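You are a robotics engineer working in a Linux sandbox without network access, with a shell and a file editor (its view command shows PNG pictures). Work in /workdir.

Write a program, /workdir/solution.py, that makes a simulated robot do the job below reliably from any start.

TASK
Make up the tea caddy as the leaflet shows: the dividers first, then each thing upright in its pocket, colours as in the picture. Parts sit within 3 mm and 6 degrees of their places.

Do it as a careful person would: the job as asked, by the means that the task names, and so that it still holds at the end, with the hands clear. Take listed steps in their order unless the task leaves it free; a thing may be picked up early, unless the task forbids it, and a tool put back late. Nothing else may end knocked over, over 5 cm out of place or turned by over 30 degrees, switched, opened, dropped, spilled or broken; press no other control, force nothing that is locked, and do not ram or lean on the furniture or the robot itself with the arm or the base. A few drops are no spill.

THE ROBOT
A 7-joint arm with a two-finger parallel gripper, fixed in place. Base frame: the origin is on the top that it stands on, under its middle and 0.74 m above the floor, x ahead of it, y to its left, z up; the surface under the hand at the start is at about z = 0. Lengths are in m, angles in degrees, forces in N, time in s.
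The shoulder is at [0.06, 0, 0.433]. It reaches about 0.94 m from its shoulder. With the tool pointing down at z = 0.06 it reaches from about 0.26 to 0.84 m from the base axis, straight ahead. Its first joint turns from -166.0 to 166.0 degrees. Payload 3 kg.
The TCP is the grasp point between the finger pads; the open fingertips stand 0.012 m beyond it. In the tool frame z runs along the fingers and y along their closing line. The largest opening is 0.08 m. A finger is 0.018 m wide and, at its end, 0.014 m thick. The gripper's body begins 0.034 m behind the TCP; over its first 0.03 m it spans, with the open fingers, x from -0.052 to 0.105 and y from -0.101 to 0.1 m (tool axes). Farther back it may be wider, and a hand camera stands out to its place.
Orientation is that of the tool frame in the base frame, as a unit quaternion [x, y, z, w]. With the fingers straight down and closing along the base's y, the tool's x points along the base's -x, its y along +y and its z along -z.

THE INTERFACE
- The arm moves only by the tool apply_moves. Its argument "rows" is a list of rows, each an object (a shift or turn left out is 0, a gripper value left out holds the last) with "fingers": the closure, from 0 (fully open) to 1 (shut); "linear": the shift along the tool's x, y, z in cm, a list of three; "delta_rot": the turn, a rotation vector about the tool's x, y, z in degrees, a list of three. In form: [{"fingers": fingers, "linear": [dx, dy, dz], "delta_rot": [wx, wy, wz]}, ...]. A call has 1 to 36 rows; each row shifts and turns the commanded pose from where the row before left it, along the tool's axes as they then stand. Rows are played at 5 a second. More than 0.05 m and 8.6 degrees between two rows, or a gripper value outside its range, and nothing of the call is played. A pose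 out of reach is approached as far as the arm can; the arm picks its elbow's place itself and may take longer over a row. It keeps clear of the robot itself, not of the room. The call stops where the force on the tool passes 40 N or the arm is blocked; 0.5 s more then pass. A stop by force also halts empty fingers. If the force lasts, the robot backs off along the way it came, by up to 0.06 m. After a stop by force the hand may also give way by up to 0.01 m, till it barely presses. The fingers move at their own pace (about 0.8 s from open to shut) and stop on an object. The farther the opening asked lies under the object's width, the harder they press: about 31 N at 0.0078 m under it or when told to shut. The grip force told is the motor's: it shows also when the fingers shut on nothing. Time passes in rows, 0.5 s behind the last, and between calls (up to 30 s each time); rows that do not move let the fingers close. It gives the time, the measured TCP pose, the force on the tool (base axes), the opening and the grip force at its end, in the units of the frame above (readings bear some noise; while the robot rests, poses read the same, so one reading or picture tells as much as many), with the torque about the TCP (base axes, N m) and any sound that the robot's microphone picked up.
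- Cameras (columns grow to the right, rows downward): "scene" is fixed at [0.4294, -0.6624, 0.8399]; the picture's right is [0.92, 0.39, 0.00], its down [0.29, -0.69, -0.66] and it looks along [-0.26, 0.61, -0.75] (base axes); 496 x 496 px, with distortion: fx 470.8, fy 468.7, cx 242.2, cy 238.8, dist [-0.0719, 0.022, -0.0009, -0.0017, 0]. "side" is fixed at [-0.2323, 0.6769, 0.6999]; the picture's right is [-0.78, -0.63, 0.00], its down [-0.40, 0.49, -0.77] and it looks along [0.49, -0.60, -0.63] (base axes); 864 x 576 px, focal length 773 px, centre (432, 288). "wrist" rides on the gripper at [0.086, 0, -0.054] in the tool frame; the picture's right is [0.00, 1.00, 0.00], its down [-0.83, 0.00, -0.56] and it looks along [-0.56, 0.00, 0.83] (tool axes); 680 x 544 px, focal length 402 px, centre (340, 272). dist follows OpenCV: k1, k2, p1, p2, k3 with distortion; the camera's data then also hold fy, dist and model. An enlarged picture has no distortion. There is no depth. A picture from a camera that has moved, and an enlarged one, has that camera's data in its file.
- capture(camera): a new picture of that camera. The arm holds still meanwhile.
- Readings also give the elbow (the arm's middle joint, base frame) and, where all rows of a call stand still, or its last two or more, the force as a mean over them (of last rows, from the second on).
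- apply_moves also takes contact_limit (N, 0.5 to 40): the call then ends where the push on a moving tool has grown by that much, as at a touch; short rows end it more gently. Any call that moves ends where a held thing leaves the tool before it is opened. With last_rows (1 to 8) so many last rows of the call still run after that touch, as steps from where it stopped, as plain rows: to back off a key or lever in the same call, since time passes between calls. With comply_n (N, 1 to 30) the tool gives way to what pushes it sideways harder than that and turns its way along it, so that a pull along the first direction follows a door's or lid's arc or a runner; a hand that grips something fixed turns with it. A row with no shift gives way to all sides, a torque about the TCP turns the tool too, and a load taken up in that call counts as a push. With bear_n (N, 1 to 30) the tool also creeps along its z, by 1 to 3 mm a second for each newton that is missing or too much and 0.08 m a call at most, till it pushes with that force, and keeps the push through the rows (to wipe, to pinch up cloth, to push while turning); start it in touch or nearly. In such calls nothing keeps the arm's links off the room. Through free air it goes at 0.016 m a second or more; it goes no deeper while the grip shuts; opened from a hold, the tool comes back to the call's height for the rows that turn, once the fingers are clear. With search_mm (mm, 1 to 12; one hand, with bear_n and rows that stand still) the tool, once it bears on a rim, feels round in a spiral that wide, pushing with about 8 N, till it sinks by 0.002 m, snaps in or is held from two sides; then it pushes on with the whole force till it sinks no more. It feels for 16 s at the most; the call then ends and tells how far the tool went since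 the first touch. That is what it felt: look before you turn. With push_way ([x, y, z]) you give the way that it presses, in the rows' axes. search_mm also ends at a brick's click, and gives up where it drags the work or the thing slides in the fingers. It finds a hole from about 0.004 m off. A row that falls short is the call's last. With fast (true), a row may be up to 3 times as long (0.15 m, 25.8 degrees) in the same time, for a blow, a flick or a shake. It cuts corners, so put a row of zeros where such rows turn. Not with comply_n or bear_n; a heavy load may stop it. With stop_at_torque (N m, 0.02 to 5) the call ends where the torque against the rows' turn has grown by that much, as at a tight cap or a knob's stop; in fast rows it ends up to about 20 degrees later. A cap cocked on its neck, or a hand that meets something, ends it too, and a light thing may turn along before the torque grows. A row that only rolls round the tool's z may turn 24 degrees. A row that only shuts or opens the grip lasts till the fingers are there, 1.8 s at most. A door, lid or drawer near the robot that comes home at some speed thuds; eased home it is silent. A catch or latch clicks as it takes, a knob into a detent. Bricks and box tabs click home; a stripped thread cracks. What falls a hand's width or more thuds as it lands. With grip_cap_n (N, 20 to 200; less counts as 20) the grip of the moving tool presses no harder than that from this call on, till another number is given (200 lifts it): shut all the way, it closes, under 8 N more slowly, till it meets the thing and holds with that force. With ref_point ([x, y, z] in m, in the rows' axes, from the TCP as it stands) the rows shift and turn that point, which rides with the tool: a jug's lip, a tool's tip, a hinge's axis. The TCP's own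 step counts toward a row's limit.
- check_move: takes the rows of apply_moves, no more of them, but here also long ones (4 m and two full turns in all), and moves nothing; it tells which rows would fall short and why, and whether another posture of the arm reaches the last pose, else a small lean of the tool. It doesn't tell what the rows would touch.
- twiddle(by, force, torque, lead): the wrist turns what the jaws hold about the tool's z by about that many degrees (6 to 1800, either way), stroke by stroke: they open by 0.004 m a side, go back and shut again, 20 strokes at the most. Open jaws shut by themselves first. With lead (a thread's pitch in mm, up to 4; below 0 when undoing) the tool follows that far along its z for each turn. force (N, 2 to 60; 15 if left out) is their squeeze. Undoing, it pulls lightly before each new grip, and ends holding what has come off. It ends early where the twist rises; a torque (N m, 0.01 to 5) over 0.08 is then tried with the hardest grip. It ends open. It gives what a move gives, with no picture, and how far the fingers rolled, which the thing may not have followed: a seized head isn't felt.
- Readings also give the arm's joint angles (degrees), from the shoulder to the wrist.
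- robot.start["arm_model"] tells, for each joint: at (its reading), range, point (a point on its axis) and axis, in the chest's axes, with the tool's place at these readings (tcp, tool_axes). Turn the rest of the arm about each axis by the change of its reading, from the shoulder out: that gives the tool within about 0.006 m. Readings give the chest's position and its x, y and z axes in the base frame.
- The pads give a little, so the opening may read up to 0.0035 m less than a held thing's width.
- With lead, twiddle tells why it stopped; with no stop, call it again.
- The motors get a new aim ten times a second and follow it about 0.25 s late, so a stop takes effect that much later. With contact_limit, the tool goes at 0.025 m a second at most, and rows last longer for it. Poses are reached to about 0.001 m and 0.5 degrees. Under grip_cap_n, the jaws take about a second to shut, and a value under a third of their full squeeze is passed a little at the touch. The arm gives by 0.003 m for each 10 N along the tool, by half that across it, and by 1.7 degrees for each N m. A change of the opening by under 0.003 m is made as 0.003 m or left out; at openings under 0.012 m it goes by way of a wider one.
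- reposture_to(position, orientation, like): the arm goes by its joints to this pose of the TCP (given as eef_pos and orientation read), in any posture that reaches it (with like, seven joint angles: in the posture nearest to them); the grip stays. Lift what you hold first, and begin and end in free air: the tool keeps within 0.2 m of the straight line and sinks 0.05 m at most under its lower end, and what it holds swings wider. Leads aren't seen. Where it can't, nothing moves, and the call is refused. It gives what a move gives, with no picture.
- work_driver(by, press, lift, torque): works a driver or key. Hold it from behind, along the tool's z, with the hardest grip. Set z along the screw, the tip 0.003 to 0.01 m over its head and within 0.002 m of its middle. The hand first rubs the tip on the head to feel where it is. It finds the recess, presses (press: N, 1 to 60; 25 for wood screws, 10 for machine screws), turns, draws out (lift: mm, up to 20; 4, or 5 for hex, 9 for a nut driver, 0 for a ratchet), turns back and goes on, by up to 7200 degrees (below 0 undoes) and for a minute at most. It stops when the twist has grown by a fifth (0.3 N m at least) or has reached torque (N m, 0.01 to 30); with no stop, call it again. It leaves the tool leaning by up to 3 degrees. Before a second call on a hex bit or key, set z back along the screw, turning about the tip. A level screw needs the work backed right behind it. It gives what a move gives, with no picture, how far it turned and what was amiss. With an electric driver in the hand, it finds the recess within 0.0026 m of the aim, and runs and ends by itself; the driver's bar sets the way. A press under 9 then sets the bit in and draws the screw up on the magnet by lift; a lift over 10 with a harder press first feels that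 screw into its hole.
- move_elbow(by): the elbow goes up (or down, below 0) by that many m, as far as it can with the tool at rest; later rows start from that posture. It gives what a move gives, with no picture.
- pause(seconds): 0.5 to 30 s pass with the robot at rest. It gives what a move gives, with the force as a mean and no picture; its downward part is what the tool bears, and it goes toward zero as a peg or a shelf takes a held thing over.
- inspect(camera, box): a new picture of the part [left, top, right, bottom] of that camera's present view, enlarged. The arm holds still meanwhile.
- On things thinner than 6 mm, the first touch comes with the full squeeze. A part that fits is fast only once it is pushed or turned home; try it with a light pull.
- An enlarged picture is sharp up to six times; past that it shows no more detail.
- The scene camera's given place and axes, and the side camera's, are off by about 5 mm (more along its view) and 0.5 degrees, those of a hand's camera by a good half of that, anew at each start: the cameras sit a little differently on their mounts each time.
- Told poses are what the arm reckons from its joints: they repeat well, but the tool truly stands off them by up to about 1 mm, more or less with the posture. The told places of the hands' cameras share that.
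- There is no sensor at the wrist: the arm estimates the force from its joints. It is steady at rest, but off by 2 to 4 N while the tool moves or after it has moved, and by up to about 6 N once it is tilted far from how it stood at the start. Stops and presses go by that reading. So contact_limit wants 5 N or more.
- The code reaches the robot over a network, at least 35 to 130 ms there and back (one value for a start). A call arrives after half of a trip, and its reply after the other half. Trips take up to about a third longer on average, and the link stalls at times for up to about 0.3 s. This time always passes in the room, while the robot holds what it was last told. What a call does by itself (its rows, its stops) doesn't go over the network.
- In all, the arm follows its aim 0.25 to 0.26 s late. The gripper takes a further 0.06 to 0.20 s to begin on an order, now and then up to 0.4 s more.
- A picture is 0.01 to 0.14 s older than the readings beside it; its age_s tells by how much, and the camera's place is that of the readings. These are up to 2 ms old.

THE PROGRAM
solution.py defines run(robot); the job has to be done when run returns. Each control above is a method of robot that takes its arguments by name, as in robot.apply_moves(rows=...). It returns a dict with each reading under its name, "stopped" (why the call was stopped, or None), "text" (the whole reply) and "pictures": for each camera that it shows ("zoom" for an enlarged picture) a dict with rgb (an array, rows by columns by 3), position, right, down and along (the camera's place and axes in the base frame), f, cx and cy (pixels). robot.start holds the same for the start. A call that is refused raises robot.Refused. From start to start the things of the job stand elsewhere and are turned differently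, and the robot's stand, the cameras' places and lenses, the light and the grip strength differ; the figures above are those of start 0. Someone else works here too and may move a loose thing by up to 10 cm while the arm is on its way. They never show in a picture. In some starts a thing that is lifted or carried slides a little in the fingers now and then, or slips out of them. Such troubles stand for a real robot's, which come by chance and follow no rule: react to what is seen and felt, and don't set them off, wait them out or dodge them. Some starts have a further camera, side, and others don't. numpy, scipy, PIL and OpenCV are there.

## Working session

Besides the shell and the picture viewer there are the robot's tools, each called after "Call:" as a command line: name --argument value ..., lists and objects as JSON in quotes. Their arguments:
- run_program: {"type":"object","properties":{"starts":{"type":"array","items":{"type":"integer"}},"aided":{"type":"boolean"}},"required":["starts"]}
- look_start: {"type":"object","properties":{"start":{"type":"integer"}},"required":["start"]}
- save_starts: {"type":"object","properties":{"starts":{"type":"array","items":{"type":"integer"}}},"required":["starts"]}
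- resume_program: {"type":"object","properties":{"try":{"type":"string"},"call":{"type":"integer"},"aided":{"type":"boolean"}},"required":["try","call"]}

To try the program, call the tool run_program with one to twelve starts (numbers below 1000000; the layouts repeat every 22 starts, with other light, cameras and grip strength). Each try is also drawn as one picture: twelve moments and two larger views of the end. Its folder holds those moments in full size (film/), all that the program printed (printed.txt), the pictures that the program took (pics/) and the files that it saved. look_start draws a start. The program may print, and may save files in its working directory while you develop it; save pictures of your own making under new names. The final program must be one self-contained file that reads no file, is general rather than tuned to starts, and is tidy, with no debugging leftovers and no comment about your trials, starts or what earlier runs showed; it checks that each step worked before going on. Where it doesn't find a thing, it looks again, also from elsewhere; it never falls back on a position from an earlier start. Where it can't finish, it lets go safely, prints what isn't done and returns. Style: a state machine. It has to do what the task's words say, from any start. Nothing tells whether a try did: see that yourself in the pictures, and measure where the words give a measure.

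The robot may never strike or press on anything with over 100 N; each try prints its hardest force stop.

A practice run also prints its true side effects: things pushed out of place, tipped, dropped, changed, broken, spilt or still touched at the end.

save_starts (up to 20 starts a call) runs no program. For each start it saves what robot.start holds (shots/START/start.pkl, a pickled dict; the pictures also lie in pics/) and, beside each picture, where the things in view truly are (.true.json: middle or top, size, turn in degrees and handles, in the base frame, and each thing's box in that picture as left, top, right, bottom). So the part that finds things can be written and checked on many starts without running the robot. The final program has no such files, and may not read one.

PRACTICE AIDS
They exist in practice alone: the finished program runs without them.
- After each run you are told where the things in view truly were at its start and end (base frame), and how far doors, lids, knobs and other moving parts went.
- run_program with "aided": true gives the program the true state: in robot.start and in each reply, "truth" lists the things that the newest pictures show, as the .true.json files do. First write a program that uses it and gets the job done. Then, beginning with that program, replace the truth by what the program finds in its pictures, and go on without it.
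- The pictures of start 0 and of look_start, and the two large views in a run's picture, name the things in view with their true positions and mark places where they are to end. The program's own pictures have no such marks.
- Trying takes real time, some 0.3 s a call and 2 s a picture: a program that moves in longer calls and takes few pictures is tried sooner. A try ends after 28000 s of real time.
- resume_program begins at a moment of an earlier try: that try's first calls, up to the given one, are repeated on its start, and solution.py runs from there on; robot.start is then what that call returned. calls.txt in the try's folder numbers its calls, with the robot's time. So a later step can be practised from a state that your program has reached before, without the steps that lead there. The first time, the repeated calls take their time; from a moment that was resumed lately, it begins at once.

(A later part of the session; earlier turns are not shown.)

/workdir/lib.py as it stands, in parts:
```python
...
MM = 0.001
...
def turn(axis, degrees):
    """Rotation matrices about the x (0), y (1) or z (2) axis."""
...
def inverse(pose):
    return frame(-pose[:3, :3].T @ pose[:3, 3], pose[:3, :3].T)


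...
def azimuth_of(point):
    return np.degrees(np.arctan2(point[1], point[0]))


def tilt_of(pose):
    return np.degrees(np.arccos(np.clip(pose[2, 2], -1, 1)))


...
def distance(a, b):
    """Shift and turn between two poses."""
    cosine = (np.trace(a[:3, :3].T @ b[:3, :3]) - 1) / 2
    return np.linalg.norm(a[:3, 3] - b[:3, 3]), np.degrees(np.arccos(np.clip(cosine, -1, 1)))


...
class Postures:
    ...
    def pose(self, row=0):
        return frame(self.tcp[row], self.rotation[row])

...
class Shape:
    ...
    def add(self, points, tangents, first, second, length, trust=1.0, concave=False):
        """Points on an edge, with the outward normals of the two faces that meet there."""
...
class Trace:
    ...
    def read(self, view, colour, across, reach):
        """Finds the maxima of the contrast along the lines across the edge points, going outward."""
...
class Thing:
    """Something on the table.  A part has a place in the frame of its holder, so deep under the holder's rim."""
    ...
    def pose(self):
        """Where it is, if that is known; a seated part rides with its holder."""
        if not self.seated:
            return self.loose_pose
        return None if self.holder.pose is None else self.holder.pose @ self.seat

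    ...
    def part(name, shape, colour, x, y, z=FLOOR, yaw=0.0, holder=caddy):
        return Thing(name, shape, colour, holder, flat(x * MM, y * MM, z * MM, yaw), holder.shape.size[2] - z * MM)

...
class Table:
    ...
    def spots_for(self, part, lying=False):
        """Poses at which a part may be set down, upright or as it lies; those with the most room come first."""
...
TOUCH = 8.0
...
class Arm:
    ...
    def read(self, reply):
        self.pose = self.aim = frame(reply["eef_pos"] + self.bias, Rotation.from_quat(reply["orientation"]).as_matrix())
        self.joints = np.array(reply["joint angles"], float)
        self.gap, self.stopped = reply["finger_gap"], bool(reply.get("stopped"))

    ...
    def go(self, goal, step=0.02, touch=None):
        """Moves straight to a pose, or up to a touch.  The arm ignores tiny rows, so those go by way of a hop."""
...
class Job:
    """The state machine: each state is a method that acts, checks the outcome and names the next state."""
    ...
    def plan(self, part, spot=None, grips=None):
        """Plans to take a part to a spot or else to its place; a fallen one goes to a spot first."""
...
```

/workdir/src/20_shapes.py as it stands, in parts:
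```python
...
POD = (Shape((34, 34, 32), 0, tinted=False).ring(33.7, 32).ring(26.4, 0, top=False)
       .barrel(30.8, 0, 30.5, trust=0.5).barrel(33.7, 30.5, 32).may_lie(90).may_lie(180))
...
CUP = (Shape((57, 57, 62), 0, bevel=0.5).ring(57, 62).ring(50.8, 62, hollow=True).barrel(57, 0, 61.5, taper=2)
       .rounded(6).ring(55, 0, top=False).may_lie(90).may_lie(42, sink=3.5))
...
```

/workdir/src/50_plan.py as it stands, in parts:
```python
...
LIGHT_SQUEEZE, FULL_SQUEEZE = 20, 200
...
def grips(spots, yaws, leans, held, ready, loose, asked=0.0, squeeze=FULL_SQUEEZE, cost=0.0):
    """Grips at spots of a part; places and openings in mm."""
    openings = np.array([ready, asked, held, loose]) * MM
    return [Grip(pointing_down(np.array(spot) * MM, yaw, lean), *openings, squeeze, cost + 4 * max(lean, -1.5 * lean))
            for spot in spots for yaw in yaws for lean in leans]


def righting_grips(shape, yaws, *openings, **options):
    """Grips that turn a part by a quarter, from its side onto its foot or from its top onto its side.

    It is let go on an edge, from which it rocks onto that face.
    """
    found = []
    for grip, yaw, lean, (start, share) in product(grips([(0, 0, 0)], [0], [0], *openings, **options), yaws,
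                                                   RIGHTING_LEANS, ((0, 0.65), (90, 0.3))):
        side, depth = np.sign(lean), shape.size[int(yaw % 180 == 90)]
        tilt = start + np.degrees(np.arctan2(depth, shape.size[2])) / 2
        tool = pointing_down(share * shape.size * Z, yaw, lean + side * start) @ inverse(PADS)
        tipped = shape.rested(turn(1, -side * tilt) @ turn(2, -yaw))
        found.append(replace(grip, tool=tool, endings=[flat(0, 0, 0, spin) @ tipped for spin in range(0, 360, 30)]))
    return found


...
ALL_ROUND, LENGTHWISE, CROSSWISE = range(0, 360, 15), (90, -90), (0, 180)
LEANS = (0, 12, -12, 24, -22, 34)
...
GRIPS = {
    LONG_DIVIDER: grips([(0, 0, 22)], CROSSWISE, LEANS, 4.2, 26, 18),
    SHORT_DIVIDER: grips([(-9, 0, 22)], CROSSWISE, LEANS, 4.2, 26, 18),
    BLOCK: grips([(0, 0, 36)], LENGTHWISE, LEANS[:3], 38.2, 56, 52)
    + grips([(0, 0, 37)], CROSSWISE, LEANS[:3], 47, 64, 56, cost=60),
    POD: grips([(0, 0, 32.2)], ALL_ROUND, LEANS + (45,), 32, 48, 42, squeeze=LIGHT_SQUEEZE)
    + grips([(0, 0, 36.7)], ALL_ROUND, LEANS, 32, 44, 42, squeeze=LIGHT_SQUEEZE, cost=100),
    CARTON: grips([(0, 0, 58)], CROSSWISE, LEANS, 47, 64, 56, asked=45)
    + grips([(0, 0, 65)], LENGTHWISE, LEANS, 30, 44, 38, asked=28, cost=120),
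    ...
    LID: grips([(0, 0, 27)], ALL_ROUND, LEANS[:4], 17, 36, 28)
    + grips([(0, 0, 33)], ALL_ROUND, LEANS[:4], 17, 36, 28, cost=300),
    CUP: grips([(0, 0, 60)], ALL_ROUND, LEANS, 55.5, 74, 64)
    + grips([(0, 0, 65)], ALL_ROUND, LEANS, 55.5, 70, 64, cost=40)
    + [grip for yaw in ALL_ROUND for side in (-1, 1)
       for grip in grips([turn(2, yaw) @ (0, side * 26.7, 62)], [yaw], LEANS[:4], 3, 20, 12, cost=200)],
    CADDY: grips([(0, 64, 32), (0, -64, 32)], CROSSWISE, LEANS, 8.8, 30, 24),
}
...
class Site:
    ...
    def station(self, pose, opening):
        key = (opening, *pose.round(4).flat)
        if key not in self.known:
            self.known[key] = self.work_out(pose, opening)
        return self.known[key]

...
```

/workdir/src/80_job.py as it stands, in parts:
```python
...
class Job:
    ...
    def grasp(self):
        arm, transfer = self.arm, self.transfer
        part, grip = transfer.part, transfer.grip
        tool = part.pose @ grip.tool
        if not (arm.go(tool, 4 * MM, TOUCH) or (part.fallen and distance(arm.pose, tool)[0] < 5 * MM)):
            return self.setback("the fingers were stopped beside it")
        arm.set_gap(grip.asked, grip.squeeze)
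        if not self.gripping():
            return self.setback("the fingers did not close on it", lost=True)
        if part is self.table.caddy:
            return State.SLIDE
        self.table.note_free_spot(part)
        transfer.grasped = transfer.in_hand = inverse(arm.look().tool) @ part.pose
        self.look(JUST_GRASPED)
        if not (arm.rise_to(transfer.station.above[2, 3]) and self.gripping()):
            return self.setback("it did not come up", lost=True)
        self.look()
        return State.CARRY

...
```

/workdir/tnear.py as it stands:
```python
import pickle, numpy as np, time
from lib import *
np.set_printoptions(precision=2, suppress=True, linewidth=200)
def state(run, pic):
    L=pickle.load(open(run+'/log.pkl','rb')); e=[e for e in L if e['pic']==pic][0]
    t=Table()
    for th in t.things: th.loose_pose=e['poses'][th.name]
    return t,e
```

```bash
cd /workdir; python3 - <<'EOF'
import re
p='src/50_plan.py'; s=open(p).read()
s=s.replace('''def righting_grips(shape, yaws,''','''def off_centre_grips(spots, *arguments, **options):
    """Grips all round a part, at spots that turn with the tool."""
    return [grip for yaw in ALL_ROUND for grip in grips(spots @ turn(2, -yaw), [yaw], *arguments, **options)]


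def righting_grips(shape, yaws,''')
s=s.replace('''    + grips([(0, 0, 36.7)], ALL_ROUND, LEANS, 32, 44, 42, squeeze=LIGHT_SQUEEZE, cost=100),
''','''    + grips([(0, 0, 36.7)], ALL_ROUND, LEANS + (55,), 32, 44, 42, squeeze=LIGHT_SQUEEZE, cost=100)
    + off_centre_grips([(-10, 0, 35)], (-29,), 32, 44, 42, squeeze=LIGHT_SQUEEZE, cost=600),
''')
s=s.replace('''    + [grip for yaw in ALL_ROUND for side in (-1, 1)
       for grip in grips([turn(2, yaw) @ (0, side * 26.7, 62)], [yaw], LEANS[:4], 3, 20, 12, cost=200)],
''','''    + off_centre_grips([(0, -26.7, 62), (0, 26.7, 62)], LEANS[:4], 3, 20, 12, cost=200),
''')
s=s.replace("grips([(0, 0, 33)], ALL_ROUND, LEANS[:4], 17, 36, 28, cost=300)","grips([(0, 0, 33)], ALL_ROUND, LEANS, 17, 36, 28, cost=300)")
open(p,'w').write(s)
EOF
cat build.sh; ./build.sh exp/trace.py; python3 - <<'EOF'
from tnear import *
for pic in (82,158):
    t,e=state('runs/041_start406',pic)
    pod=[p for p in t.parts if p.name=='purple pod'][0]
    site=t.site(pod)
    for g in GRIPS[POD]:
        s=site.station(pod.pose@g.tool,g.ready)
        if s: print(pic, g.tool[:3,3]*1000, azimuth_of(g.tool[:3,0]), tilt_of(g.tool), s.costs.min(), len(s.costs))
g=GRIPS[POD][-1]; print((inverse(g.tool)@np.array([0,0,0.031,1]))[:3]*1000)
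print([ (g.tool[:3,3]*1000, (inverse(g.tool)@np.array([0,0,0.062,1]))[:3]*1000) for g in GRIPS[CUP][-9::4]])
EOF
grep -n "POD = " -A6 src/20_shapes.py; grep -n "def finger_solids" -A14 src/*.py
```

```text
#!/bin/bash
# usage: build.sh [exp file]; with an exp file its run() replaces the real one
cd /workdir; cat src/*.py > lib.py; cat lib.py $1 > solution.py; python3 -c "import ast;ast.parse(open('solution.py').read())"
158 [10. -0. 35.] -7.016709298534876e-15 151.0 290.653222093299 2
[-6.81  0.    8.35]
[(array([13.35, 23.12, 62.  ]), array([  0. , -26.7,   0. ])), (array([ -6.91, -25.79,  62.  ]), array([ 0. , 26.7,  0. ])), (array([ 6.91, 25.79, 62.  ]), array([  0. , -26.7,   0. ]))]
285:POD = (Shape((34, 34, 32), 0, tinted=False).ring(33.7, 32).ring(26.4, 0, top=False)
286-       .barrel(30.8, 0, 30.5, trust=0.5).barrel(33.7, 30.5, 32).may_lie(90).may_lie(180))
287-CARTON = carton_shape()
288-POT = (Shape((108, 58, 40), 180, bevel=0.5).prism(rectangle(108, 57.8), 0, 40)
289-       .prism(rectangle(100, 50), 26, 40, hollow=True).walls((108, 58), (100, 50), 26, 40))
290-LID = (Shape((108, 58, 28), 180, bevel=0.5, face=11).box(108, 58, LID_PLUG, 11)
291-       .ring(15.8, 28, trust=0.5).barrel(17.8, 11, 27, trust=0.5))
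src/30_vision.py:12:def finger_solids(gap, margin=0.0):
src/30_vision.py-13-    """The fingers in the tool frame: each has a straight tip and a slanting shank."""
src/30_vision.py-14-    solids = []
src/30_vision.py-15-    for side in (-1, 1):
src/30_vision.py-16-        solids.append(Solid(frame((0, side * (gap + FINGER_THICKNESS) / 2, 0.003)),
src/30_vision.py-17-                            np.array([0.009, 0.007, 0.009]) + margin))
src/30_vision.py-18-        solids.append(Solid(frame((0, side * (gap / 2 + 0.0135), -0.021), turn(0, side * 23)),
src/30_vision.py-19-                            np.array([0.0105, 0.0075, 0.019]) + margin))
src/30_vision.py-20-    return solids
src/30_vision.py-21-
src/30_vision.py-22-
src/30_vision.py-23-def vivid(rgb):
src/30_vision.py-24-    return CHROMA_GAIN * rgb - (CHROMA_GAIN - 1) * rgb.mean(-1, keepdims=True)
src/30_vision.py-25-
src/30_vision.py-26-
```

Call:
run_program --starts '[406]' --aided true

```text
start 406: the program ran to its end; ended at 727 s after 490 calls; force stops 0; side effects: none; picture: runs/042_start406/film.png
truly, at the start (base frame, m): tea caddy middle [0.308, 0.143, 0.016], turned 95.0 degrees; long divider middle [0.389, 0.472, 0.015], turned -89.0 degrees; sugar pot lid middle [0.31, 0.4, 0.018], turned -89.0 degrees; short divider middle [0.337, 0.536, 0.015], turned -89.0 degrees; short divider middle [0.287, 0.535, 0.015], turned -89.0 degrees; purple coffee pod middle [0.19, -0.155, 0.02], turned -90.0 degrees; gold coffee pod middle [0.123, -0.268, 0.016], turned -127.0 degrees; teal coffee pod middle [0.111, -0.204, 0.016], turned -138.0 degrees; sugar pot middle [0.21, 0.397, 0.024], turned -89.0 degrees; pod block middle [0.207, 0.529, 0.021], turned -89.0 degrees; tea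 cup middle [0.273, -0.07, 0.035], turned -90.0 degrees; tea cup middle [0.251, -0.162, 0.035], turned -90.0 degrees; mint tea carton middle [0.3, -0.257, 0.036], turned -79.0 degrees; breakfast tea carton middle [0.37, -0.187, 0.036], turned -90.0 degrees; camomile tea carton middle [0.37, -0.059, 0.036], turned -90.0 degrees; jasmine tea carton middle [0.37, -0.123, 0.036], turned -90.0 degrees
truly, at the end (base frame, m): tea caddy middle [0.308, 0.144, 0.016], turned 95.0 degrees; long divider middle [0.301, 0.143, 0.021], turned -85.0 degrees; sugar pot lid middle [0.334, 0.146, 0.057], turned -86.0 degrees; short divider middle [0.313, 0.086, 0.021], turned -175.0 degrees; short divider middle [0.304, 0.202, 0.021], turned -175.0 degrees; purple coffee pod middle [0.275, 0.141, 0.044], turned -85.0 degrees; gold coffee pod middle [0.279, 0.105, 0.044], turned -2.0 degrees; teal coffee pod middle [0.273, 0.176, 0.044], turned -44.0 degrees; sugar pot middle [0.335, 0.146, 0.03], turned -85.0 degrees; pod block middle [0.275, 0.14, 0.027], turned 95.0 degrees; tea cup middle [0.342, 0.053, 0.041], turned -116.0 degrees; tea cup middle [0.327, 0.238, 0.041], turned 155.0 degrees; mint tea carton middle [0.269, 0.218, 0.042], turned 95.0 degrees; breakfast tea carton middle [0.283, 0.033, 0.042], turned -85.0 degrees; camomile tea carton middle [0.28, 0.065, 0.042], turned -85.0 degrees; jasmine tea carton middle [0.265, 0.249, 0.042], turned 95.0 degrees
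                                                                                                                                                                                                                                                                                                                                                                                                                                                                             
                                                                                                                                                                                                                                                                                                                                                                                                                                                                                                                                                                                                                                                                                                                                                                                                                                                                                                                                                                                                                                                                                                                                                                                                                                                                                                                                                                                                                                                                                                                                                                                                                                                                                                                                                                                                                                                                                                                                                                                                                  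                                                             

END calls 490 pics 176 t=727 cpu=117
```

```bash
cd /workdir; grep -n "purple" runs/042_start406/printed.txt | cut -c1-170; grep "^FINAL" runs/042_start406/printed.txt
```

```text
10:   purple pod [ 189.27 -153.54    2.27] 0.0 
172:   plan purple pod grip [ 0.   0.  36.7] yaw 270 lean 34 cost 683 
173:APPROACH purple pod #235 t=373 cpu=75 
174:   p84 purple pod sup [0.88 0.88] len 78 moved [ 0.17 -0.26  0.13  0.  ] err [-0.55  1.19 -1.6 ] yaw 0.00 tilt 0.00/0
175:   p85 purple pod sup [0.9  0.91] len 76 moved [ 0.01 -0.08  0.29  0.  ] err [-0.54  1.11 -1.31] yaw 0.00 tilt 0.00/0
176:GRASP purple pod #242 t=387 cpu=75 
179:CARRY purple pod #248 t=393 cpu=75 
180:ALIGN purple pod #253 t=404 cpu=76 
185:INSERT purple pod #257 t=408 cpu=77 
188:RELEASE purple pod #262 t=414 cpu=77 
189:   p93 purple pod sup [0.93 0.93] len 79 moved [0.03 0.03 0.14 0.  ] err [-0.92  1.17 -1.03] yaw 0.00 tilt 0.32/0
192:CHOOSE purple pod #265 t=417 cpu=78 
FINAL OK worst 2.7
```

```bash
cd /workdir; cat > exp/reach.py <<'EOF'

_grips_for = Thing.grips_for
_tried = set()
def _forced(self, target):
    options = _grips_for(self, target)
    if self.shape is POD and self.name not in _tried and not self.fallen and self.setbacks == 0:
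        if self.name.startswith('gold'):
            return [g for g in options if abs(tilt_of(g.tool) - 125) < 1]
        return [g for g in options if np.hypot(*g.tool[:2, 3]) > 5 * MM]
    return options
Thing.grips_for = _forced
def _plan_detour(self, part, old=Job.plan_detour):
    if part.shape is POD and part.name not in _tried:
        for spot in self.table.spots_for(part)[:6]:
            t = self.plan(part, spot)
            if t: return t
        print('   forced grip not possible for', part.name); _tried.add(part.name); return self.plan(part)
    return old(self, part)
Job.plan_detour = _plan_detour
def _grasp(self, old=Job.grasp):
    _tried.add(self.transfer.part.name); return old(self)
Job.grasp = _grasp
EOF
cat exp/trace.py exp/reach.py > /tmp/e.py; ./build.sh /tmp/e.py
```

```text
(no output)
```

Call:
run_program --starts '[406,400,408]' --aided true

```text
start 406: the program ran to its end; ended at 707 s after 486 calls; force stops 0; side effects: none; picture: runs/043_start406/film.png
truly, at the start (base frame, m): tea caddy middle [0.308, 0.143, 0.016], turned 95.0 degrees; long divider middle [0.389, 0.472, 0.015], turned -89.0 degrees; sugar pot lid middle [0.31, 0.4, 0.018], turned -89.0 degrees; short divider middle [0.337, 0.536, 0.015], turned -89.0 degrees; short divider middle [0.287, 0.535, 0.015], turned -89.0 degrees; purple coffee pod middle [0.19, -0.155, 0.02], turned -90.0 degrees; gold coffee pod middle [0.123, -0.268, 0.016], turned -127.0 degrees; teal coffee pod middle [0.111, -0.204, 0.016], turned -138.0 degrees; sugar pot middle [0.21, 0.397, 0.024], turned -89.0 degrees; pod block middle [0.207, 0.529, 0.021], turned -89.0 degrees; tea cup middle [0.273, -0.07, 0.035], turned -90.0 degrees; tea cup middle [0.251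, -0.162, 0.035], turned -90.0 degrees; mint tea carton middle [0.3, -0.257, 0.036], turned -79.0 degrees; breakfast tea carton middle [0.37, -0.187, 0.036], turned -90.0 degrees; camomile tea carton middle [0.37, -0.059, 0.036], turned -90.0 degrees; jasmine tea carton middle [0.37, -0.123, 0.036], turned -90.0 degrees
truly, at the end (base frame, m): tea caddy middle [0.308, 0.143, 0.016], turned 95.0 degrees; long divider middle [0.301, 0.142, 0.021], turned -85.0 degrees; sugar pot lid middle [0.334, 0.145, 0.057], turned -86.0 degrees; short divider middle [0.313, 0.085, 0.021], turned -176.0 degrees; short divider middle [0.304, 0.201, 0.021], turned -175.0 degrees; purple coffee pod middle [0.275, 0.14, 0.044], turned 49.0 degrees; gold coffee pod middle [0.277, 0.105, 0.044], turned -19.0 degrees; teal coffee pod middle [0.272, 0.175, 0.044], turned -45.0 degrees; sugar pot middle [0.334, 0.145, 0.03], turned -86.0 degrees; pod block middle [0.275, 0.14, 0.027], turned 95.0 degrees; tea cup middle [0.342, 0.053, 0.041], turned -130.0 degrees; tea cup middle [0.329, 0.238, 0.041], turned -71.0 degrees; mint tea carton middle [0.268, 0.217, 0.042], turned 95.0 degrees; breakfast tea carton middle [0.283, 0.033, 0.042], turned 94.0 degrees; camomile tea carton middle [0.28, 0.064, 0.042], turned -86.0 degrees; jasmine tea carton middle [0.265, 0.248, 0.042], turned 95.0 degrees
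                                                                                                                                                                                                                                                                                                                                                                                                                                                                             
                                                                                                                                                                                                                                                                                                                                                                                                                                                                                                                                                                                                                                                                                                                                                                                                                                                                                                                                                                                                                                                                                                                                                                                                                                                                                                                                                                                                                                                                                                                                                                                                                                                                                                                                                                                                                                                                                                                                                                                                                  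                                                             

END calls 486 pics 172 t=707 cpu=103

start 400: the program ran to its end; ended at 720 s after 512 calls; force stops 0; side effects: none; picture: runs/043_start400/film.png
truly, at the start (base frame, m): tea caddy middle [0.295, 0.043, 0.016], turned -83.0 degrees; long divider middle [0.39, 0.355, 0.015], turned -90.0 degrees; sugar pot lid middle [0.308, 0.273, 0.018], turned -177.0 degrees; short divider middle [0.34, 0.42, 0.015], turned -90.0 degrees; short divider middle [0.29, 0.42, 0.015], turned -90.0 degrees; purple coffee pod middle [0.19, -0.255, 0.02], turned -90.0 degrees; gold coffee pod middle [0.271, -0.351, 0.02], turned -65.0 degrees; teal coffee pod middle [0.113, -0.303, 0.016], turned 11.0 degrees; sugar pot middle [0.21, 0.285, 0.024], turned -90.0 degrees; pod block middle [0.21, 0.417, 0.021], turned -90.0 degrees; tea cup middle [0.273, -0.17, 0.035], turned -90.0 degrees; tea cup middle [0.261, -0.241, 0.035], turned -5.0 degrees; mint tea carton middle [0.373, -0.34, 0.036], turned -123.0 degrees; breakfast tea carton middle [0.206, -0.336, 0.036], turned 31.0 degrees; camomile tea carton middle [0.37, -0.159, 0.036], turned -90.0 degrees; jasmine tea carton middle [0.37, -0.223, 0.036], turned -90.0 degrees
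truly, at the end (base frame, m): tea caddy middle [0.295, 0.043, 0.016], turned -83.0 degrees; long divider middle [0.302, 0.044, 0.021], turned -83.0 degrees; sugar pot lid middle [0.269, 0.041, 0.057], turned 97.0 degrees; short divider middle [0.288, 0.101, 0.021], turned 7.0 degrees; short divider middle [0.302, -0.014, 0.021], turned 7.0 degrees; purple coffee pod middle [0.331, 0.048, 0.044], turned 142.0 degrees; gold coffee pod middle [0.326, 0.083, 0.044], turned -103.0 degrees; teal coffee pod middle [0.334, 0.012, 0.044], turned 93.0 degrees; sugar pot middle [0.269, 0.04, 0.03], turned -83.0 degrees; pod block middle [0.33, 0.048, 0.027], turned -83.0 degrees; tea cup middle [0.257, 0.133, 0.041], turned -23.0 degrees; tea cup middle [0.279, -0.052, 0.041], turned 17.0 degrees; mint tea carton middle [0.338, -0.028, 0.042], turned 97.0 degrees; breakfast tea carton middle [0.316, 0.156, 0.042], turned 97.0 degrees; camomile tea carton middle [0.32, 0.125, 0.042], turned 97.0 degrees; jasmine tea carton middle [0.342, -0.061, 0.042], turned -83.0 degrees
                                                                                                                                                                                                                                                                                                                                                                                                                                                                             
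                                                                                                                                                                                                                                                                                                                                                                                                                                                                                                                                                                                                                                                                                                                                                                                                                                                                                                                                                                                                                                                                                                                                                                                                                                                                                                                                                                                                                                                                                                                                                                                                                                                                                                                                                                                                                                                                                                                                                                                                                                                                               

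END calls 512 pics 177 t=719 cpu=100

start 408: the program ran to its end; ended at 667 s after 467 calls; force stops 0; side effects: none; picture: runs/043_start408/film.png
truly, at the start (base frame, m): tea caddy middle [0.303, 0.165, 0.016], turned -90.0 degrees; long divider middle [0.39, 0.455, 0.015], turned -90.0 degrees; sugar pot lid middle [0.31, 0.385, 0.018], turned -90.0 degrees; short divider middle [0.34, 0.52, 0.015], turned -90.0 degrees; short divider middle [0.29, 0.52, 0.015], turned -90.0 degrees; purple coffee pod middle [0.29, -0.265, 0.02], turned -64.0 degrees; gold coffee pod middle [0.123, -0.258, 0.016], turned -150.0 degrees; teal coffee pod middle [0.213, -0.192, 0.02], turned -2.0 degrees; sugar pot middle [0.21, 0.385, 0.024], turned -90.0 degrees; pod block middle [0.21, 0.517, 0.021], turned -90.0 degrees; tea cup middle [0.273, -0.07, 0.035], turned -90.0 degrees; tea cup middle [0.273, -0.16, 0.035], turned -90.0 degrees; mint tea carton middle [0.207, -0.269, 0.036], turned -81.0 degrees; breakfast tea carton middle [0.381, -0.191, 0.036], turned -160.0 degrees; camomile tea carton middle [0.37, -0.059, 0.036], turned -90.0 degrees; jasmine tea carton middle [0.37, -0.123, 0.036], turned -90.0 degrees
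truly, at the end (base frame, m): tea caddy middle [0.303, 0.165, 0.016], turned -90.0 degrees; long divider middle [0.311, 0.165, 0.021], turned 90.0 degrees; sugar pot lid middle [0.276, 0.165, 0.057], turned -90.0 degrees; short divider middle [0.303, 0.108, 0.021], turned 0.0 degrees; short divider middle [0.304, 0.224, 0.021], turned 0.0 degrees; purple coffee pod middle [0.339, 0.166, 0.044], turned 100.0 degrees; gold coffee pod middle [0.339, 0.202, 0.044], turned 75.0 degrees; teal coffee pod middle [0.338, 0.13, 0.044], turned 87.0 degrees; sugar pot middle [0.277, 0.165, 0.03], turned -90.0 degrees; pod block middle [0.338, 0.166, 0.027], turned -90.0 degrees; tea cup middle [0.276, 0.258, 0.041], turned 45.0 degrees; tea cup middle [0.275, 0.073, 0.041], turned -45.0 degrees; mint tea carton middle [0.338, 0.089, 0.042], turned 90.0 degrees; breakfast tea carton middle [0.338, 0.274, 0.042], turned -90.0 degrees; camomile tea carton middle [0.338, 0.242, 0.042], turned 90.0 degrees; jasmine tea carton middle [0.338, 0.056, 0.042], turned -90.0 degrees
                                                                                                                                                                                                                                                                                                                                                                                                                                                                              
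                                                                                                                                                                                                                                                                                                                                                                                                                                                                                                                                                                                                                                                                                                                                                                                                                                                                                                                                                                                                                                                                                                                                                                                                                                                                                                                                                                                                                                                                                                                                                                                                                                                                                                                                                                                                                                                                                                                                                                                                                                                                               

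END calls 467 pics 164 t=667 cpu=91
```

```bash
cd /workdir; for r in runs/043*; do echo == $r; grep -A7 "plan .* pod grip\|forced" $r/printed.txt | grep "plan\|forced\|held\|: " | cut -c1-175; grep "^FINAL\|^[a-z].*: " $r/printed.txt; done
```

```text
== runs/043_start400
   plan purple pod grip [-10.   0.  35.] yaw 360 lean -29 cost 1089 
   p56 held sup [0.56 0.73] gap 32.5 d [ 0.67  0.06 -0.27  0.37  1.92 -0.13] err [ 1.39  0.62 -1.48] yaw 0.00 tilt 2.23/0
   p57 held sup [0.81 0.82] gap 32.5 d [ 0.64  0.11 -0.28  0.32  1.93 -0.11] err [ 1.23  1.56 -1.12] yaw 0.00 tilt 2.20/0
   plan teal pod grip [-5.   -8.66 35.  ] yaw 60 lean -29 cost 1022 
   p66 held sup [0.7  0.72] gap 32.5 d [-0.61  0.1   0.4   0.12 -0.14 -0.12] err [ 0.87  2.81 -0.73] yaw 0.00 tilt 0.03/0
   p67 held sup [0.64 0.69] gap 32.5 d [-0.51  0.09  0.4   0.13 -0.16 -0.13] err [ 0.42  2.14 -1.15] yaw 0.00 tilt 0.06/0
   forced grip not possible for gold pod
   plan gold pod grip [ 0.   0.  36.7] yaw 315 lean -0 cost 318 
   p76 held sup [0.84 0.85] gap 32.2 d [ 0.08 -0.04  0.4   0.33  0.09  0.05] err [ 0.36  0.48 -0.89] yaw 0.00 tilt 0.20/0
   p77 held sup [0.81 0.84] gap 32.2 d [ 0.09 -0.12  0.46  0.38  0.1   0.05] err [ 0.28  0.65 -1.59] yaw 0.00 tilt 0.24/0
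lid: not in its place
lid: the fingers were stopped beside it
FINAL OK worst 1.7
== runs/043_start406
   plan gold pod grip [ 0.   0.  36.7] yaw 210 lean 55 cost 558 
   p53 held sup [0.93 0.94] gap 32.5 d [ 0.79  0.04  0.08 -0.04  0.13 -0.06] err [-0.03  0.97 -0.51] yaw 0.00 tilt 0.02/0
   p54 held sup [0.91 0.93] gap 32.5 d [ 0.84  0.05  0.05 -0.04  0.13 -0.06] err [ 0.18  1.65 -0.76] yaw 0.00 tilt 0.04/0
   plan teal pod grip [ -0. -10.  35.] yaw 90 lean -29 cost 1187 
   p63 held sup [0.61 0.72] gap 32.5 d [ 1.48  0.08 -0.66 -0.19  0.12 -0.07] err [-0.45  0.26 -0.31] yaw 0.00 tilt 0.23/0
   p64 held sup [0.77 0.78] gap 32.5 d [ 1.5   0.05 -0.69 -0.17  0.11 -0.07] err [-0.9   0.73 -0.46] yaw 0.00 tilt 0.01/0
   forced grip not possible for purple pod
   plan red carton grip [ 0.  0. 58.] yaw 360 lean -0 cost 213 
   p73 held sup [0.87 0.87] gap 47.2 d [-0.64 -0.26  0.46  0.25 -0.06 -0.15] err [-0.69  1.78 -1.69] yaw -0.15 tilt 0.20/0
   p74 held sup [0.88 0.9 ] gap 47.1 d [-0.69 -0.21  0.53  0.21 -0.05 -0.08] err [-0.47  1.9  -1.3 ] yaw -0.23 tilt 0.19/0
   plan purple pod grip [ 0.   0.  36.7] yaw 300 lean 34 cost 667 
   p93 held sup [0.76 0.79] gap 32.4 d [ 0.08 -0.05 -0.83 -0.04 -0.17  0.25] err [-0.78  1.39 -0.83] yaw 0.00 tilt 0.13/0
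   p94 held sup [0.83 0.84] gap 32.4 d [ 0.08 -0.04 -0.86 -0.06 -0.17  0.24] err [-1.28  1.24 -1.45] yaw 0.00 tilt 0.14/0
FINAL OK worst 2.0
== runs/043_start408
   plan gold pod grip [ 0.   0.  36.7] yaw 210 lean 55 cost 585 
   p55 held sup [0.93 0.93] gap 32.6 d [ 0.11  0.2   0.32 -0.05  0.23 -0.07] err [ 0.97 -0.54 -0.39] yaw 0.00 tilt 0.01/0
   p56 held sup [0.93 0.93] gap 32.6 d [ 0.1   0.18  0.32 -0.05  0.23 -0.07] err [ 0.83 -0.14 -0.4 ] yaw 0.00 tilt 0.02/0
   forced grip not possible for purple pod
   plan purple pod grip [ 0.   0.  36.7] yaw 90 lean 12 cost 301 
   p65 held sup [0.88 0.91] gap 32.3 d [-0.02  0.26  0.17 -0.04  0.1   0.12] err [-0.13 -1.01 -0.92] yaw 0.00 tilt 0.25/1
   p66 held sup [0.83 0.85] gap 32.3 d [-0.01  0.34  0.15 -0.13  0.09  0.1 ] err [ 0.35 -0.4  -1.88] yaw 0.00 tilt 0.31/1
   forced grip not possible for teal pod
   plan teal pod grip [ 0.   0.  36.7] yaw 360 lean -0 cost 341 
   p75 held sup [0.86 0.86] gap 32.3 d [-0.22  0.13  0.03 -0.07 -0.09 -0.18] err [-0.13 -0.9  -1.07] yaw 0.00 tilt 0.04/0
   p76 held sup [0.78 0.78] gap 32.3 d [-0.19  0.14  0.05 -0.07 -0.09 -0.18] err [ 0.28 -1.66 -1.76] yaw 0.00 tilt 0.07/0
long divider: the fingers were stopped beside it
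FINAL OK worst 2.0
```

```bash
cd /workdir; grep -n -B14 -A24 "lid: not in its place" runs/043_start400/printed.txt | cut -c1-170; echo; grep -n -B6 -A10 "stopped beside" runs/043_start408/printed.txt | cut -c1-170
```

```text
288-   p136 held sup [0.83 0.83] gap 17.2 d [ 0.31 -0.02  0.18 -0.28  0.17 -0.15] err [ 0.59  1.25 -0.87] yaw 0.47 tilt 0.31/0
289-   p137 held sup [0.78 0.77] gap 17.2 d [ 0.27 -0.04  0.19 -0.18  0.16 -0.23] err [-0.1   1.46 -0.27] yaw 0.52 tilt 0.25/0
290-CARRY lid #399 t=558 cpu=71 
291-ALIGN lid #401 t=562 cpu=71 
292-   p138 held sup [0.77 0.76] gap 17.2 d [ 0.26 -0.    0.17 -0.27  0.15 -0.15] err [ 0.82  1.09 -0.74] yaw -0.07 tilt 0.45/0
293-   p138 caddy sup [0.51 0.51] len 1988 moved [-0.28  0.14 -0.01 -0.01] err [-0.2   1.84 -1.22] yaw 0.05 tilt 0.23/0
294-   p139 held sup [0.86 0.85] gap 17.2 d [ 0.27 -0.1   0.14 -0.23  0.14 -0.15] err [ 0.3   1.68 -0.54] yaw -0.07 tilt 0.39/0
295-   p139 caddy sup [0.44 0.44] len 1357 moved [ 0.    0.17 -0.08  0.06] err [-0.23  1.99 -1.3 ] yaw 0.11 tilt 0.09/0
296-INSERT lid #405 t=566 cpu=72 
297-   #410 apply_moves stopped: stopped in row 4: touch z=0.0689 F=[-0.3, 3.2, -3.5] gap=0.0172
298-   inserted [-0.44  0.64  0.58 -0.    0.25 -0.15] F [-0.3, 3.2, -3.5]
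299-RELEASE lid #410 t=571 cpu=72 
300-   p142 lid sup [0.67 0.67] len 408 moved [-1.51  0.05  0.19 -0.51] err [-1.02  0.71 -1.1 ] yaw -0.37 tilt 2.03/0
301-   p142 caddy sup [0.52 0.52] len 1885 moved [-0.08 -0.15  0.08 -0.07] err [-0.28  1.87 -1.22] yaw 0.04 tilt 0.24/0
302:lid: not in its place
303-CHOOSE lid #414 t=576 cpu=73 
304-   plan lid grip [ 0.  0. 27.] yaw 45 lean 12 cost 211 
305-APPROACH lid #414 t=576 cpu=75 
306-   p143 lid sup [0.75 0.74] len 398 moved [ 1.92  0.21 -0.52  0.25] err [ 1.38  1.13 -1.62] yaw -0.13 tilt 0.10/0
307-   p144 lid sup [0.64 0.71] len 329 moved [ 0.24 -0.17 -0.15  0.05] err [ 1.62  0.96 -1.77] yaw -0.09 tilt 0.12/0
308-GRASP lid #420 t=587 cpu=75 
309-   #421 apply_moves stopped: stopped in row 7: touch z=0.0689 F=[2.2, 1.6, -1.7] gap=0.0361
310-lid: the fingers were stopped beside it
311-CHOOSE lid #423 t=592 cpu=75 
312-   plan lid grip [ 0.  0. 27.] yaw 270 lean -0 cost 242 
313-APPROACH lid #423 t=592 cpu=77 
314-   p145 lid sup [0.55 0.56] len 408 moved [-1.17  0.    0.66  0.02] err [ 0.45  0.94 -1.12] yaw -0.07 tilt 0.09/0
315-   p146 lid sup [0.62 0.61] len 356 moved [0.07 0.13 0.27 0.05] err [ 0.54  1.07 -0.85] yaw -0.01 tilt 0.13/0
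316-GRASP lid #429 t=603 cpu=78 
317-   p148 held sup [0.63 0.64] gap 17.2 d [-0.15  0.34  0.4  -0.21 -0.16 -0.05] err [ 0.52  1.44 -0.96] yaw -0.03 tilt 0.26/0
318-   p149 held sup [0.67 0.71] gap 17.2 d [-0.05  0.32  0.44 -0.16 -0.25 -0.02] err [ 0.34  0.89 -0.69] yaw -0.07 tilt 0.35/0
319-CARRY lid #435 t=608 cpu=78 
320-ALIGN lid #437 t=611 cpu=78 
321-   p150 held sup [0.75 0.78] gap 17.2 d [-0.1   0.3   0.45 -0.16 -0.25 -0.02] err [ 0.63  1.54 -1.06] yaw -0.02 tilt 0.28/0
322-   p150 caddy sup [0.48 0.47] len 1962 moved [ 0.35 -0.33 -0.05 -0.02] err [ 0.02  1.53 -1.28] yaw 0.01 tilt 0.18/0
323-   p151 held sup [0.8  0.82] gap 17.2 d [-0.08  0.32  0.44 -0.17 -0.23 -0.04] err [ 0.05  1.22 -1.24] yaw 0.00 tilt 0.28/0
324-   p151 caddy sup [0.52 0.52] len 1125 moved [0.15 0.34 0.09 0.09] err [ 0.16  1.86 -1.19] yaw 0.10 tilt 0.16/0
325-INSERT lid #441 t=615 cpu=79 
326-   #446 apply_moves stopped: stopped in row 4: touch z=0.0690 F=[0.3, 2.4, -2.6] gap=0.0172

22-   plan long divider grip [ 0.  0. 22.] yaw 180 lean 12 cost 154 
23-APPROACH long divider #23 t=34 cpu=31 
24-   p8 long divider sup [0.84 0.85] len 510 moved [ 0.59 -0.44 -0.1  -0.02] err [-0.99 -0.57 -1.29] yaw 0.06 tilt 0.03/0
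25-   p9 long divider sup [0.82 0.81] len 334 moved [0.24 0.39 0.07 0.01] err [-0.75 -0.18 -1.22] yaw 0.07 tilt 0.02/0
26-GRASP long divider #30 t=70 cpu=31 
27-   #31 apply_moves stopped: stopped in row 7: touch z=0.0258 F=[1.2, -1.4, 1.0] gap=0.0255
28:long divider: the fingers were stopped beside it
29-CHOOSE long divider #33 t=76 cpu=31 
30-   plan long divider grip [ 0.  0. 22.] yaw 360 lean -0 cost 150 
31-APPROACH long divider #33 t=76 cpu=31 
32-   p10 long divider sup [0.87 0.86] len 463 moved [-0.11 -0.85 -0.15 -0.04] err [-0.86 -1.02 -1.37] yaw 0.02 tilt 0.02/0
33-   p11 long divider sup [0.87 0.87] len 416 moved [ 0.   -0.28  0.06  0.04] err [-0.86 -1.3  -1.3 ] yaw 0.06 tilt 0.00/0
34-GRASP long divider #39 t=86 cpu=32 
35-   p13 held sup [0.84 0.84] gap 4.4 d [ 0.91  0.18  0.14 -0.    0.29 -0.11] err [-0.88 -1.31 -1.29] yaw 0.05 tilt 0.07/0
36-   p14 held sup [0.73 0.73] gap 4.4 d [ 0.89  0.19  0.14 -0.04  0.29 -0.07] err [-1.18 -1.21 -0.71] yaw 0.03 tilt 0.10/0
37-CARRY long divider #45 t=92 cpu=32 
38-ALIGN long divider #48 t=99 cpu=32 
```

```bash
cd /workdir; python3 - <<'EOF'
p='src/80_job.py'; s=open(p).read()
s=s.replace('''        if not (arm.go(tool, 4 * MM, TOUCH) or (part.fallen and distance(arm.pose, tool)[0] < 5 * MM)):
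''','''        if not arm.go(tool, 4 * MM, TOUCH) and distance(arm.pose, tool)[0] > (5 if part.fallen else 2) * MM:
''')
open(p,'w').write(s)
EOF
./build.sh exp/trace.py; rm -rf old/src_v10; cp -r src old/src_v10
```

```text
(no output)
```

Call:
run_program --starts '[411,412,413,414,415,416,418,419,420,421,422,423]' --aided true

```text
start 411: the program ran to its end; ended at 663 s after 479 calls; force stops 0; side effects: none; picture: runs/044_start411/film.png
truly, at the start (base frame, m): tea caddy middle [0.295, -0.005, 0.016], turned -86.0 degrees; long divider middle [0.39, 0.305, 0.015], turned -90.0 degrees; sugar pot lid middle [0.31, 0.235, 0.018], turned -90.0 degrees; short divider middle [0.34, 0.37, 0.015], turned -90.0 degrees; short divider middle [0.29, 0.37, 0.015], turned -90.0 degrees; purple coffee pod middle [0.242, -0.396, 0.02], turned -119.0 degrees; gold coffee pod middle [0.112, -0.412, 0.016], turned -76.0 degrees; teal coffee pod middle [0.113, -0.321, 0.016], turned -176.0 degrees; sugar pot middle [0.21, 0.235, 0.024], turned -90.0 degrees; pod block middle [0.21, 0.367, 0.021], turned -90.0 degrees; tea cup middle [0.24, -0.221, 0.035], turned 96.0 degrees; tea cup middle [0.273, -0.31, 0.035], turned -90.0 degrees; mint tea carton middle [0.37, -0.401, 0.036], turned -90.0 degrees; breakfast tea carton middle [0.37, -0.337, 0.036], turned -90.0 degrees; camomile tea carton middle [0.37, -0.209, 0.036], turned -90.0 degrees; jasmine tea carton middle [0.37, -0.273, 0.036], turned -90.0 degrees
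truly, at the end (base frame, m): tea caddy middle [0.295, -0.005, 0.016], turned -86.0 degrees; long divider middle [0.303, -0.004, 0.021], turned -86.0 degrees; sugar pot lid middle [0.268, -0.006, 0.057], turned 94.0 degrees; short divider middle [0.291, 0.053, 0.021], turned 4.0 degrees; short divider middle [0.3, -0.062, 0.021], turned 4.0 degrees; purple coffee pod middle [0.331, -0.003, 0.044], turned -10.0 degrees; gold coffee pod middle [0.328, 0.033, 0.044], turned -87.0 degrees; teal coffee pod middle [0.333, -0.038, 0.044], turned -51.0 degrees; sugar pot middle [0.269, -0.007, 0.03], turned 94.0 degrees; pod block middle [0.33, -0.003, 0.027], turned -86.0 degrees; tea cup middle [0.26, 0.085, 0.041], turned -109.0 degrees; tea cup middle [0.274, -0.1, 0.041], turned -161.0 degrees; mint tea carton middle [0.336, -0.078, 0.042], turned -86.0 degrees; breakfast tea carton middle [0.322, 0.107, 0.042], turned -86.0 degrees; camomile tea carton middle [0.324, 0.075, 0.042], turned -86.0 degrees; jasmine tea carton middle [0.338, -0.11, 0.042], turned -86.0 degrees
                                                                                                                                                                                                                                                                                                                                                                                                                                                                             
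                                                                                                                                                                                                                                                                                                                                                                                                                                                                                                                                                                                                                                                                                                                                                                                                                                                                                                                                                                                                                                                                                                                                                                                                                                                                                                                                                                                                                                                                                                                                                                                                                                                                                                                                                                                                                                                                                                                                                                                                                                                                               

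END calls 479 pics 165 t=663 cpu=102

start 412: the program ran to its end; ended at 632 s after 448 calls; force stops 0; side effects: none; picture: runs/044_start412/film.png
truly, at the start (base frame, m): tea caddy middle [0.281, -0.055, 0.016], turned -83.0 degrees; long divider middle [0.39, 0.255, 0.015], turned -90.0 degrees; sugar pot lid middle [0.31, 0.185, 0.018], turned -90.0 degrees; short divider middle [0.34, 0.32, 0.015], turned -90.0 degrees; short divider middle [0.29, 0.32, 0.015], turned -90.0 degrees; purple coffee pod middle [0.19, -0.355, 0.02], turned -90.0 degrees; gold coffee pod middle [0.112, -0.355, 0.016], turned 178.0 degrees; teal coffee pod middle [0.334, -0.456, 0.02], turned 117.0 degrees; sugar pot middle [0.21, 0.185, 0.024], turned -90.0 degrees; pod block middle [0.21, 0.317, 0.021], turned -90.0 degrees; tea cup middle [0.273, -0.27, 0.035], turned -90.0 degrees; tea cup middle [0.262, -0.36, 0.035], turned -27.0 degrees; mint tea carton middle [0.265, -0.452, 0.036], turned 178.0 degrees; breakfast tea carton middle [0.37, -0.387, 0.036], turned -90.0 degrees; camomile tea carton middle [0.37, -0.259, 0.036], turned -90.0 degrees; jasmine tea carton middle [0.37, -0.323, 0.036], turned -90.0 degrees
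truly, at the end (base frame, m): tea caddy middle [0.281, -0.055, 0.016], turned -83.0 degrees; long divider middle [0.288, -0.054, 0.021], turned -83.0 degrees; sugar pot lid middle [0.255, -0.057, 0.057], turned -82.0 degrees; short divider middle [0.273, 0.003, 0.021], turned 7.0 degrees; short divider middle [0.288, -0.112, 0.021], turned 7.0 degrees; purple coffee pod middle [0.317, -0.05, 0.044], turned -22.0 degrees; gold coffee pod middle [0.313, -0.015, 0.044], turned -70.0 degrees; teal coffee pod middle [0.321, -0.086, 0.044], turned -116.0 degrees; sugar pot middle [0.255, -0.058, 0.03], turned -83.0 degrees; pod block middle [0.316, -0.05, 0.027], turned -83.0 degrees; tea cup middle [0.241, 0.034, 0.041], turned 142.0 degrees; tea cup middle [0.266, -0.15, 0.041], turned 86.0 degrees; mint tea carton middle [0.325, -0.127, 0.042], turned -83.0 degrees; breakfast tea carton middle [0.302, 0.058, 0.042], turned -82.0 degrees; camomile tea carton middle [0.306, 0.027, 0.042], turned -83.0 degrees; jasmine tea carton middle [0.33, -0.158, 0.042], turned -82.0 degrees
                                                                                                                                                                                                                                                                                                                                                                                                                                                                             
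                                                                                                                                                                                                                                                                                                                                                                                                                                                                                                                                                                                                                                                                                                                                                                                                                                                                                                                                                                                                                                                                                                                                                                                                                                                                                                                                                                                                                                                                                                                                                                                                                                                                                                                                                                                                                                                                                                                                                                                                                                                                               

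END calls 448 pics 160 t=632 cpu=102

start 413: the program ran to its end; ended at 879 s after 638 calls; force stops 0; side effects: none; picture: runs/044_start413/film.png
truly, at the start (base frame, m): tea caddy middle [0.272, -0.052, 0.016], turned -79.0 degrees; long divider middle [0.39, 0.255, 0.015], turned -90.0 degrees; sugar pot lid middle [0.31, 0.185, 0.018], turned -90.0 degrees; short divider middle [0.34, 0.32, 0.015], turned -90.0 degrees; short divider middle [0.29, 0.32, 0.015], turned -90.0 degrees; purple coffee pod middle [0.306, -0.468, 0.02], turned -78.0 degrees; gold coffee pod middle [0.384, -0.468, 0.02], turned 168.0 degrees; teal coffee pod middle [0.114, -0.471, 0.016], turned 157.0 degrees; sugar pot middle [0.21, 0.185, 0.024], turned -90.0 degrees; pod block middle [0.21, 0.317, 0.021], turned -90.0 degrees; tea cup middle [0.269, -0.258, 0.035], turned 24.0 degrees; tea cup middle [0.273, -0.36, 0.035], turned -90.0 degrees; mint tea carton middle [0.12, -0.392, 0.032], turned 137.0 degrees; breakfast tea carton middle [0.364, -0.406, 0.036], turned 114.0 degrees; camomile tea carton middle [0.37, -0.259, 0.036], turned -90.0 degrees; jasmine tea carton middle [0.37, -0.323, 0.036], turned -90.0 degrees
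truly, at the end (base frame, m): tea caddy middle [0.311, -0.046, 0.016], turned -79.0 degrees; long divider middle [0.318, -0.044, 0.021], turned -79.0 degrees; sugar pot lid middle [0.284, -0.05, 0.057], turned -80.0 degrees; short divider middle [0.3, 0.011, 0.021], turned 11.0 degrees; short divider middle [0.322, -0.102, 0.021], turned 11.0 degrees; purple coffee pod middle [0.345, -0.039, 0.044], turned -98.0 degrees; gold coffee pod middle [0.339, -0.004, 0.044], turned 148.0 degrees; teal coffee pod middle [0.352, -0.074, 0.044], turned -57.0 degrees; sugar pot middle [0.285, -0.05, 0.03], turned 100.0 degrees; pod block middle [0.345, -0.039, 0.027], turned -79.0 degrees; tea cup middle [0.266, 0.041, 0.041], turned -161.0 degrees; tea cup middle [0.301, -0.142, 0.041], turned 11.0 degrees; mint tea carton middle [0.358, -0.113, 0.042], turned 100.0 degrees; breakfast tea carton middle [0.324, 0.068, 0.042], turned 101.0 degrees; camomile tea carton middle [0.33, 0.037, 0.042], turned -79.0 degrees; jasmine tea carton middle [0.365, -0.145, 0.042], turned -80.0 degrees
                                                                                                                                                                                                                                                                                                                                                                                                                                                                             
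                                                                                                                                                                                                                                                                                                                                                                                                                                                                                                                                                                                                                                                                                                                                                                                                                                                                                                                                                                                                                                                                                                                                                                                                                                                                                                                                                                                                                                                                                                                                                                                                                                                                                                                                                                                                                                                                                                                                                                                                                                                                               

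END calls 638 pics 236 t=879 cpu=105

start 414: the program ran to its end; ended at 623 s after 453 calls; force stops 0; side effects: none; picture: runs/044_start414/film.png
truly, at the start (base frame, m): tea caddy middle [0.295, 0.05, 0.016], turned -91.0 degrees; long divider middle [0.39, 0.355, 0.015], turned -90.0 degrees; sugar pot lid middle [0.31, 0.285, 0.018], turned -90.0 degrees; short divider middle [0.34, 0.42, 0.015], turned -90.0 degrees; short divider middle [0.29, 0.42, 0.015], turned -90.0 degrees; purple coffee pod middle [0.207, -0.315, 0.02], turned -103.0 degrees; gold coffee pod middle [0.245, -0.373, 0.02], turned 122.0 degrees; teal coffee pod middle [0.177, -0.376, 0.02], turned -2.0 degrees; sugar pot middle [0.21, 0.285, 0.024], turned -90.0 degrees; pod block middle [0.21, 0.417, 0.021], turned -90.0 degrees; tea cup middle [0.239, -0.166, 0.035], turned -11.0 degrees; tea cup middle [0.296, -0.264, 0.035], turned -70.0 degrees; mint tea carton middle [0.343, -0.355, 0.036], turned 39.0 degrees; breakfast tea carton middle [0.37, -0.287, 0.036], turned -90.0 degrees; camomile tea carton middle [0.37, -0.159, 0.036], turned -90.0 degrees; jasmine tea carton middle [0.37, -0.223, 0.036], turned -90.0 degrees
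truly, at the end (base frame, m): tea caddy middle [0.295, 0.05, 0.016], turned -91.0 degrees; long divider middle [0.303, 0.05, 0.021], turned -91.0 degrees; sugar pot lid middle [0.268, 0.051, 0.057], turned -91.0 degrees; short divider middle [0.296, 0.109, 0.021], turned -1.0 degrees; short divider middle [0.295, -0.007, 0.021], turned -1.0 degrees; purple coffee pod middle [0.33, 0.05, 0.044], turned -3.0 degrees; gold coffee pod middle [0.332, 0.086, 0.044], turned -59.0 degrees; teal coffee pod middle [0.33, 0.015, 0.044], turned 162.0 degrees; sugar pot middle [0.268, 0.051, 0.03], turned 89.0 degrees; pod block middle [0.33, 0.05, 0.027], turned -91.0 degrees; tea cup middle [0.269, 0.143, 0.041], turned 17.0 degrees; tea cup middle [0.266, -0.042, 0.041], turned -146.0 degrees; mint tea carton middle [0.329, -0.026, 0.042], turned -91.0 degrees; breakfast tea carton middle [0.331, 0.159, 0.042], turned -91.0 degrees; camomile tea carton middle [0.331, 0.128, 0.042], turned 89.0 degrees; jasmine tea carton middle [0.328, -0.058, 0.042], turned -91.0 degrees
                                                                                                                                                                                                                                                                                                                                                                                                                                                                              
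                                                                                                                                                                                                                                                                                                                                                                                                                                                                                                                                                                                                                                                                                                                                                                                                                                                                                                                                                                                                                                                                                                                                                                                                                                                                                                                                                                                                                                                                                                                                                                                                                                                                                                                                                                                                                                                                                                                                                                                                                                                                               

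END calls 453 pics 162 t=623 cpu=98

start 415: the program ran to its end; ended at 664 s after 498 calls; force stops 0; side effects: none; picture: runs/044_start415/film.png
truly, at the start (base frame, m): tea caddy middle [0.252, 0.144, 0.016], turned -86.0 degrees; long divider middle [0.386, 0.465, 0.015], turned -87.0 degrees; sugar pot lid middle [0.309, 0.391, 0.018], turned -87.0 degrees; short divider middle [0.333, 0.528, 0.015], turned -87.0 degrees; short divider middle [0.283, 0.525, 0.015], turned -87.0 degrees; purple coffee pod middle [0.112, -0.231, 0.016], turned -85.0 degrees; gold coffee pod middle [0.178, -0.241, 0.02], turned 116.0 degrees; teal coffee pod middle [0.3, -0.232, 0.02], turned -51.0 degrees; sugar pot middle [0.209, 0.387, 0.024], turned -87.0 degrees; pod block middle [0.203, 0.519, 0.021], turned -87.0 degrees; tea cup middle [0.238, -0.058, 0.035], turned 114.0 degrees; tea cup middle [0.273, -0.16, 0.035], turned -90.0 degrees; mint tea carton middle [0.362, -0.238, 0.036], turned -33.0 degrees; breakfast tea carton middle [0.239, -0.264, 0.036], turned -166.0 degrees; camomile tea carton middle [0.37, -0.059, 0.036], turned -90.0 degrees; jasmine tea carton middle [0.37, -0.123, 0.036], turned -90.0 degrees
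truly, at the end (base frame, m): tea caddy middle [0.291, 0.147, 0.016], turned -85.0 degrees; long divider middle [0.299, 0.148, 0.021], turned -86.0 degrees; sugar pot lid middle [0.266, 0.146, 0.057], turned -86.0 degrees; short divider middle [0.295, 0.09, 0.021], turned 5.0 degrees; short divider middle [0.286, 0.204, 0.021], turned 5.0 degrees; purple coffee pod middle [0.326, 0.15, 0.044], turned -35.0 degrees; gold coffee pod middle [0.323, 0.186, 0.044], turned -164.0 degrees; teal coffee pod middle [0.328, 0.115, 0.044], turned 59.0 degrees; sugar pot middle [0.266, 0.145, 0.03], turned -86.0 degrees; pod block middle [0.326, 0.15, 0.027], turned -85.0 degrees; tea cup middle [0.256, 0.238, 0.041], turned -106.0 degrees; tea cup middle [0.272, 0.053, 0.041], turned -26.0 degrees; mint tea carton middle [0.332, 0.074, 0.042], turned 95.0 degrees; breakfast tea carton middle [0.317, 0.259, 0.042], turned -85.0 degrees; camomile tea carton middle [0.321, 0.225, 0.042], turned -85.0 degrees; jasmine tea carton middle [0.334, 0.041, 0.042], turned -85.0 degrees
                                                                                                                                                                                                                                                                                                                                                                                                                                                                             
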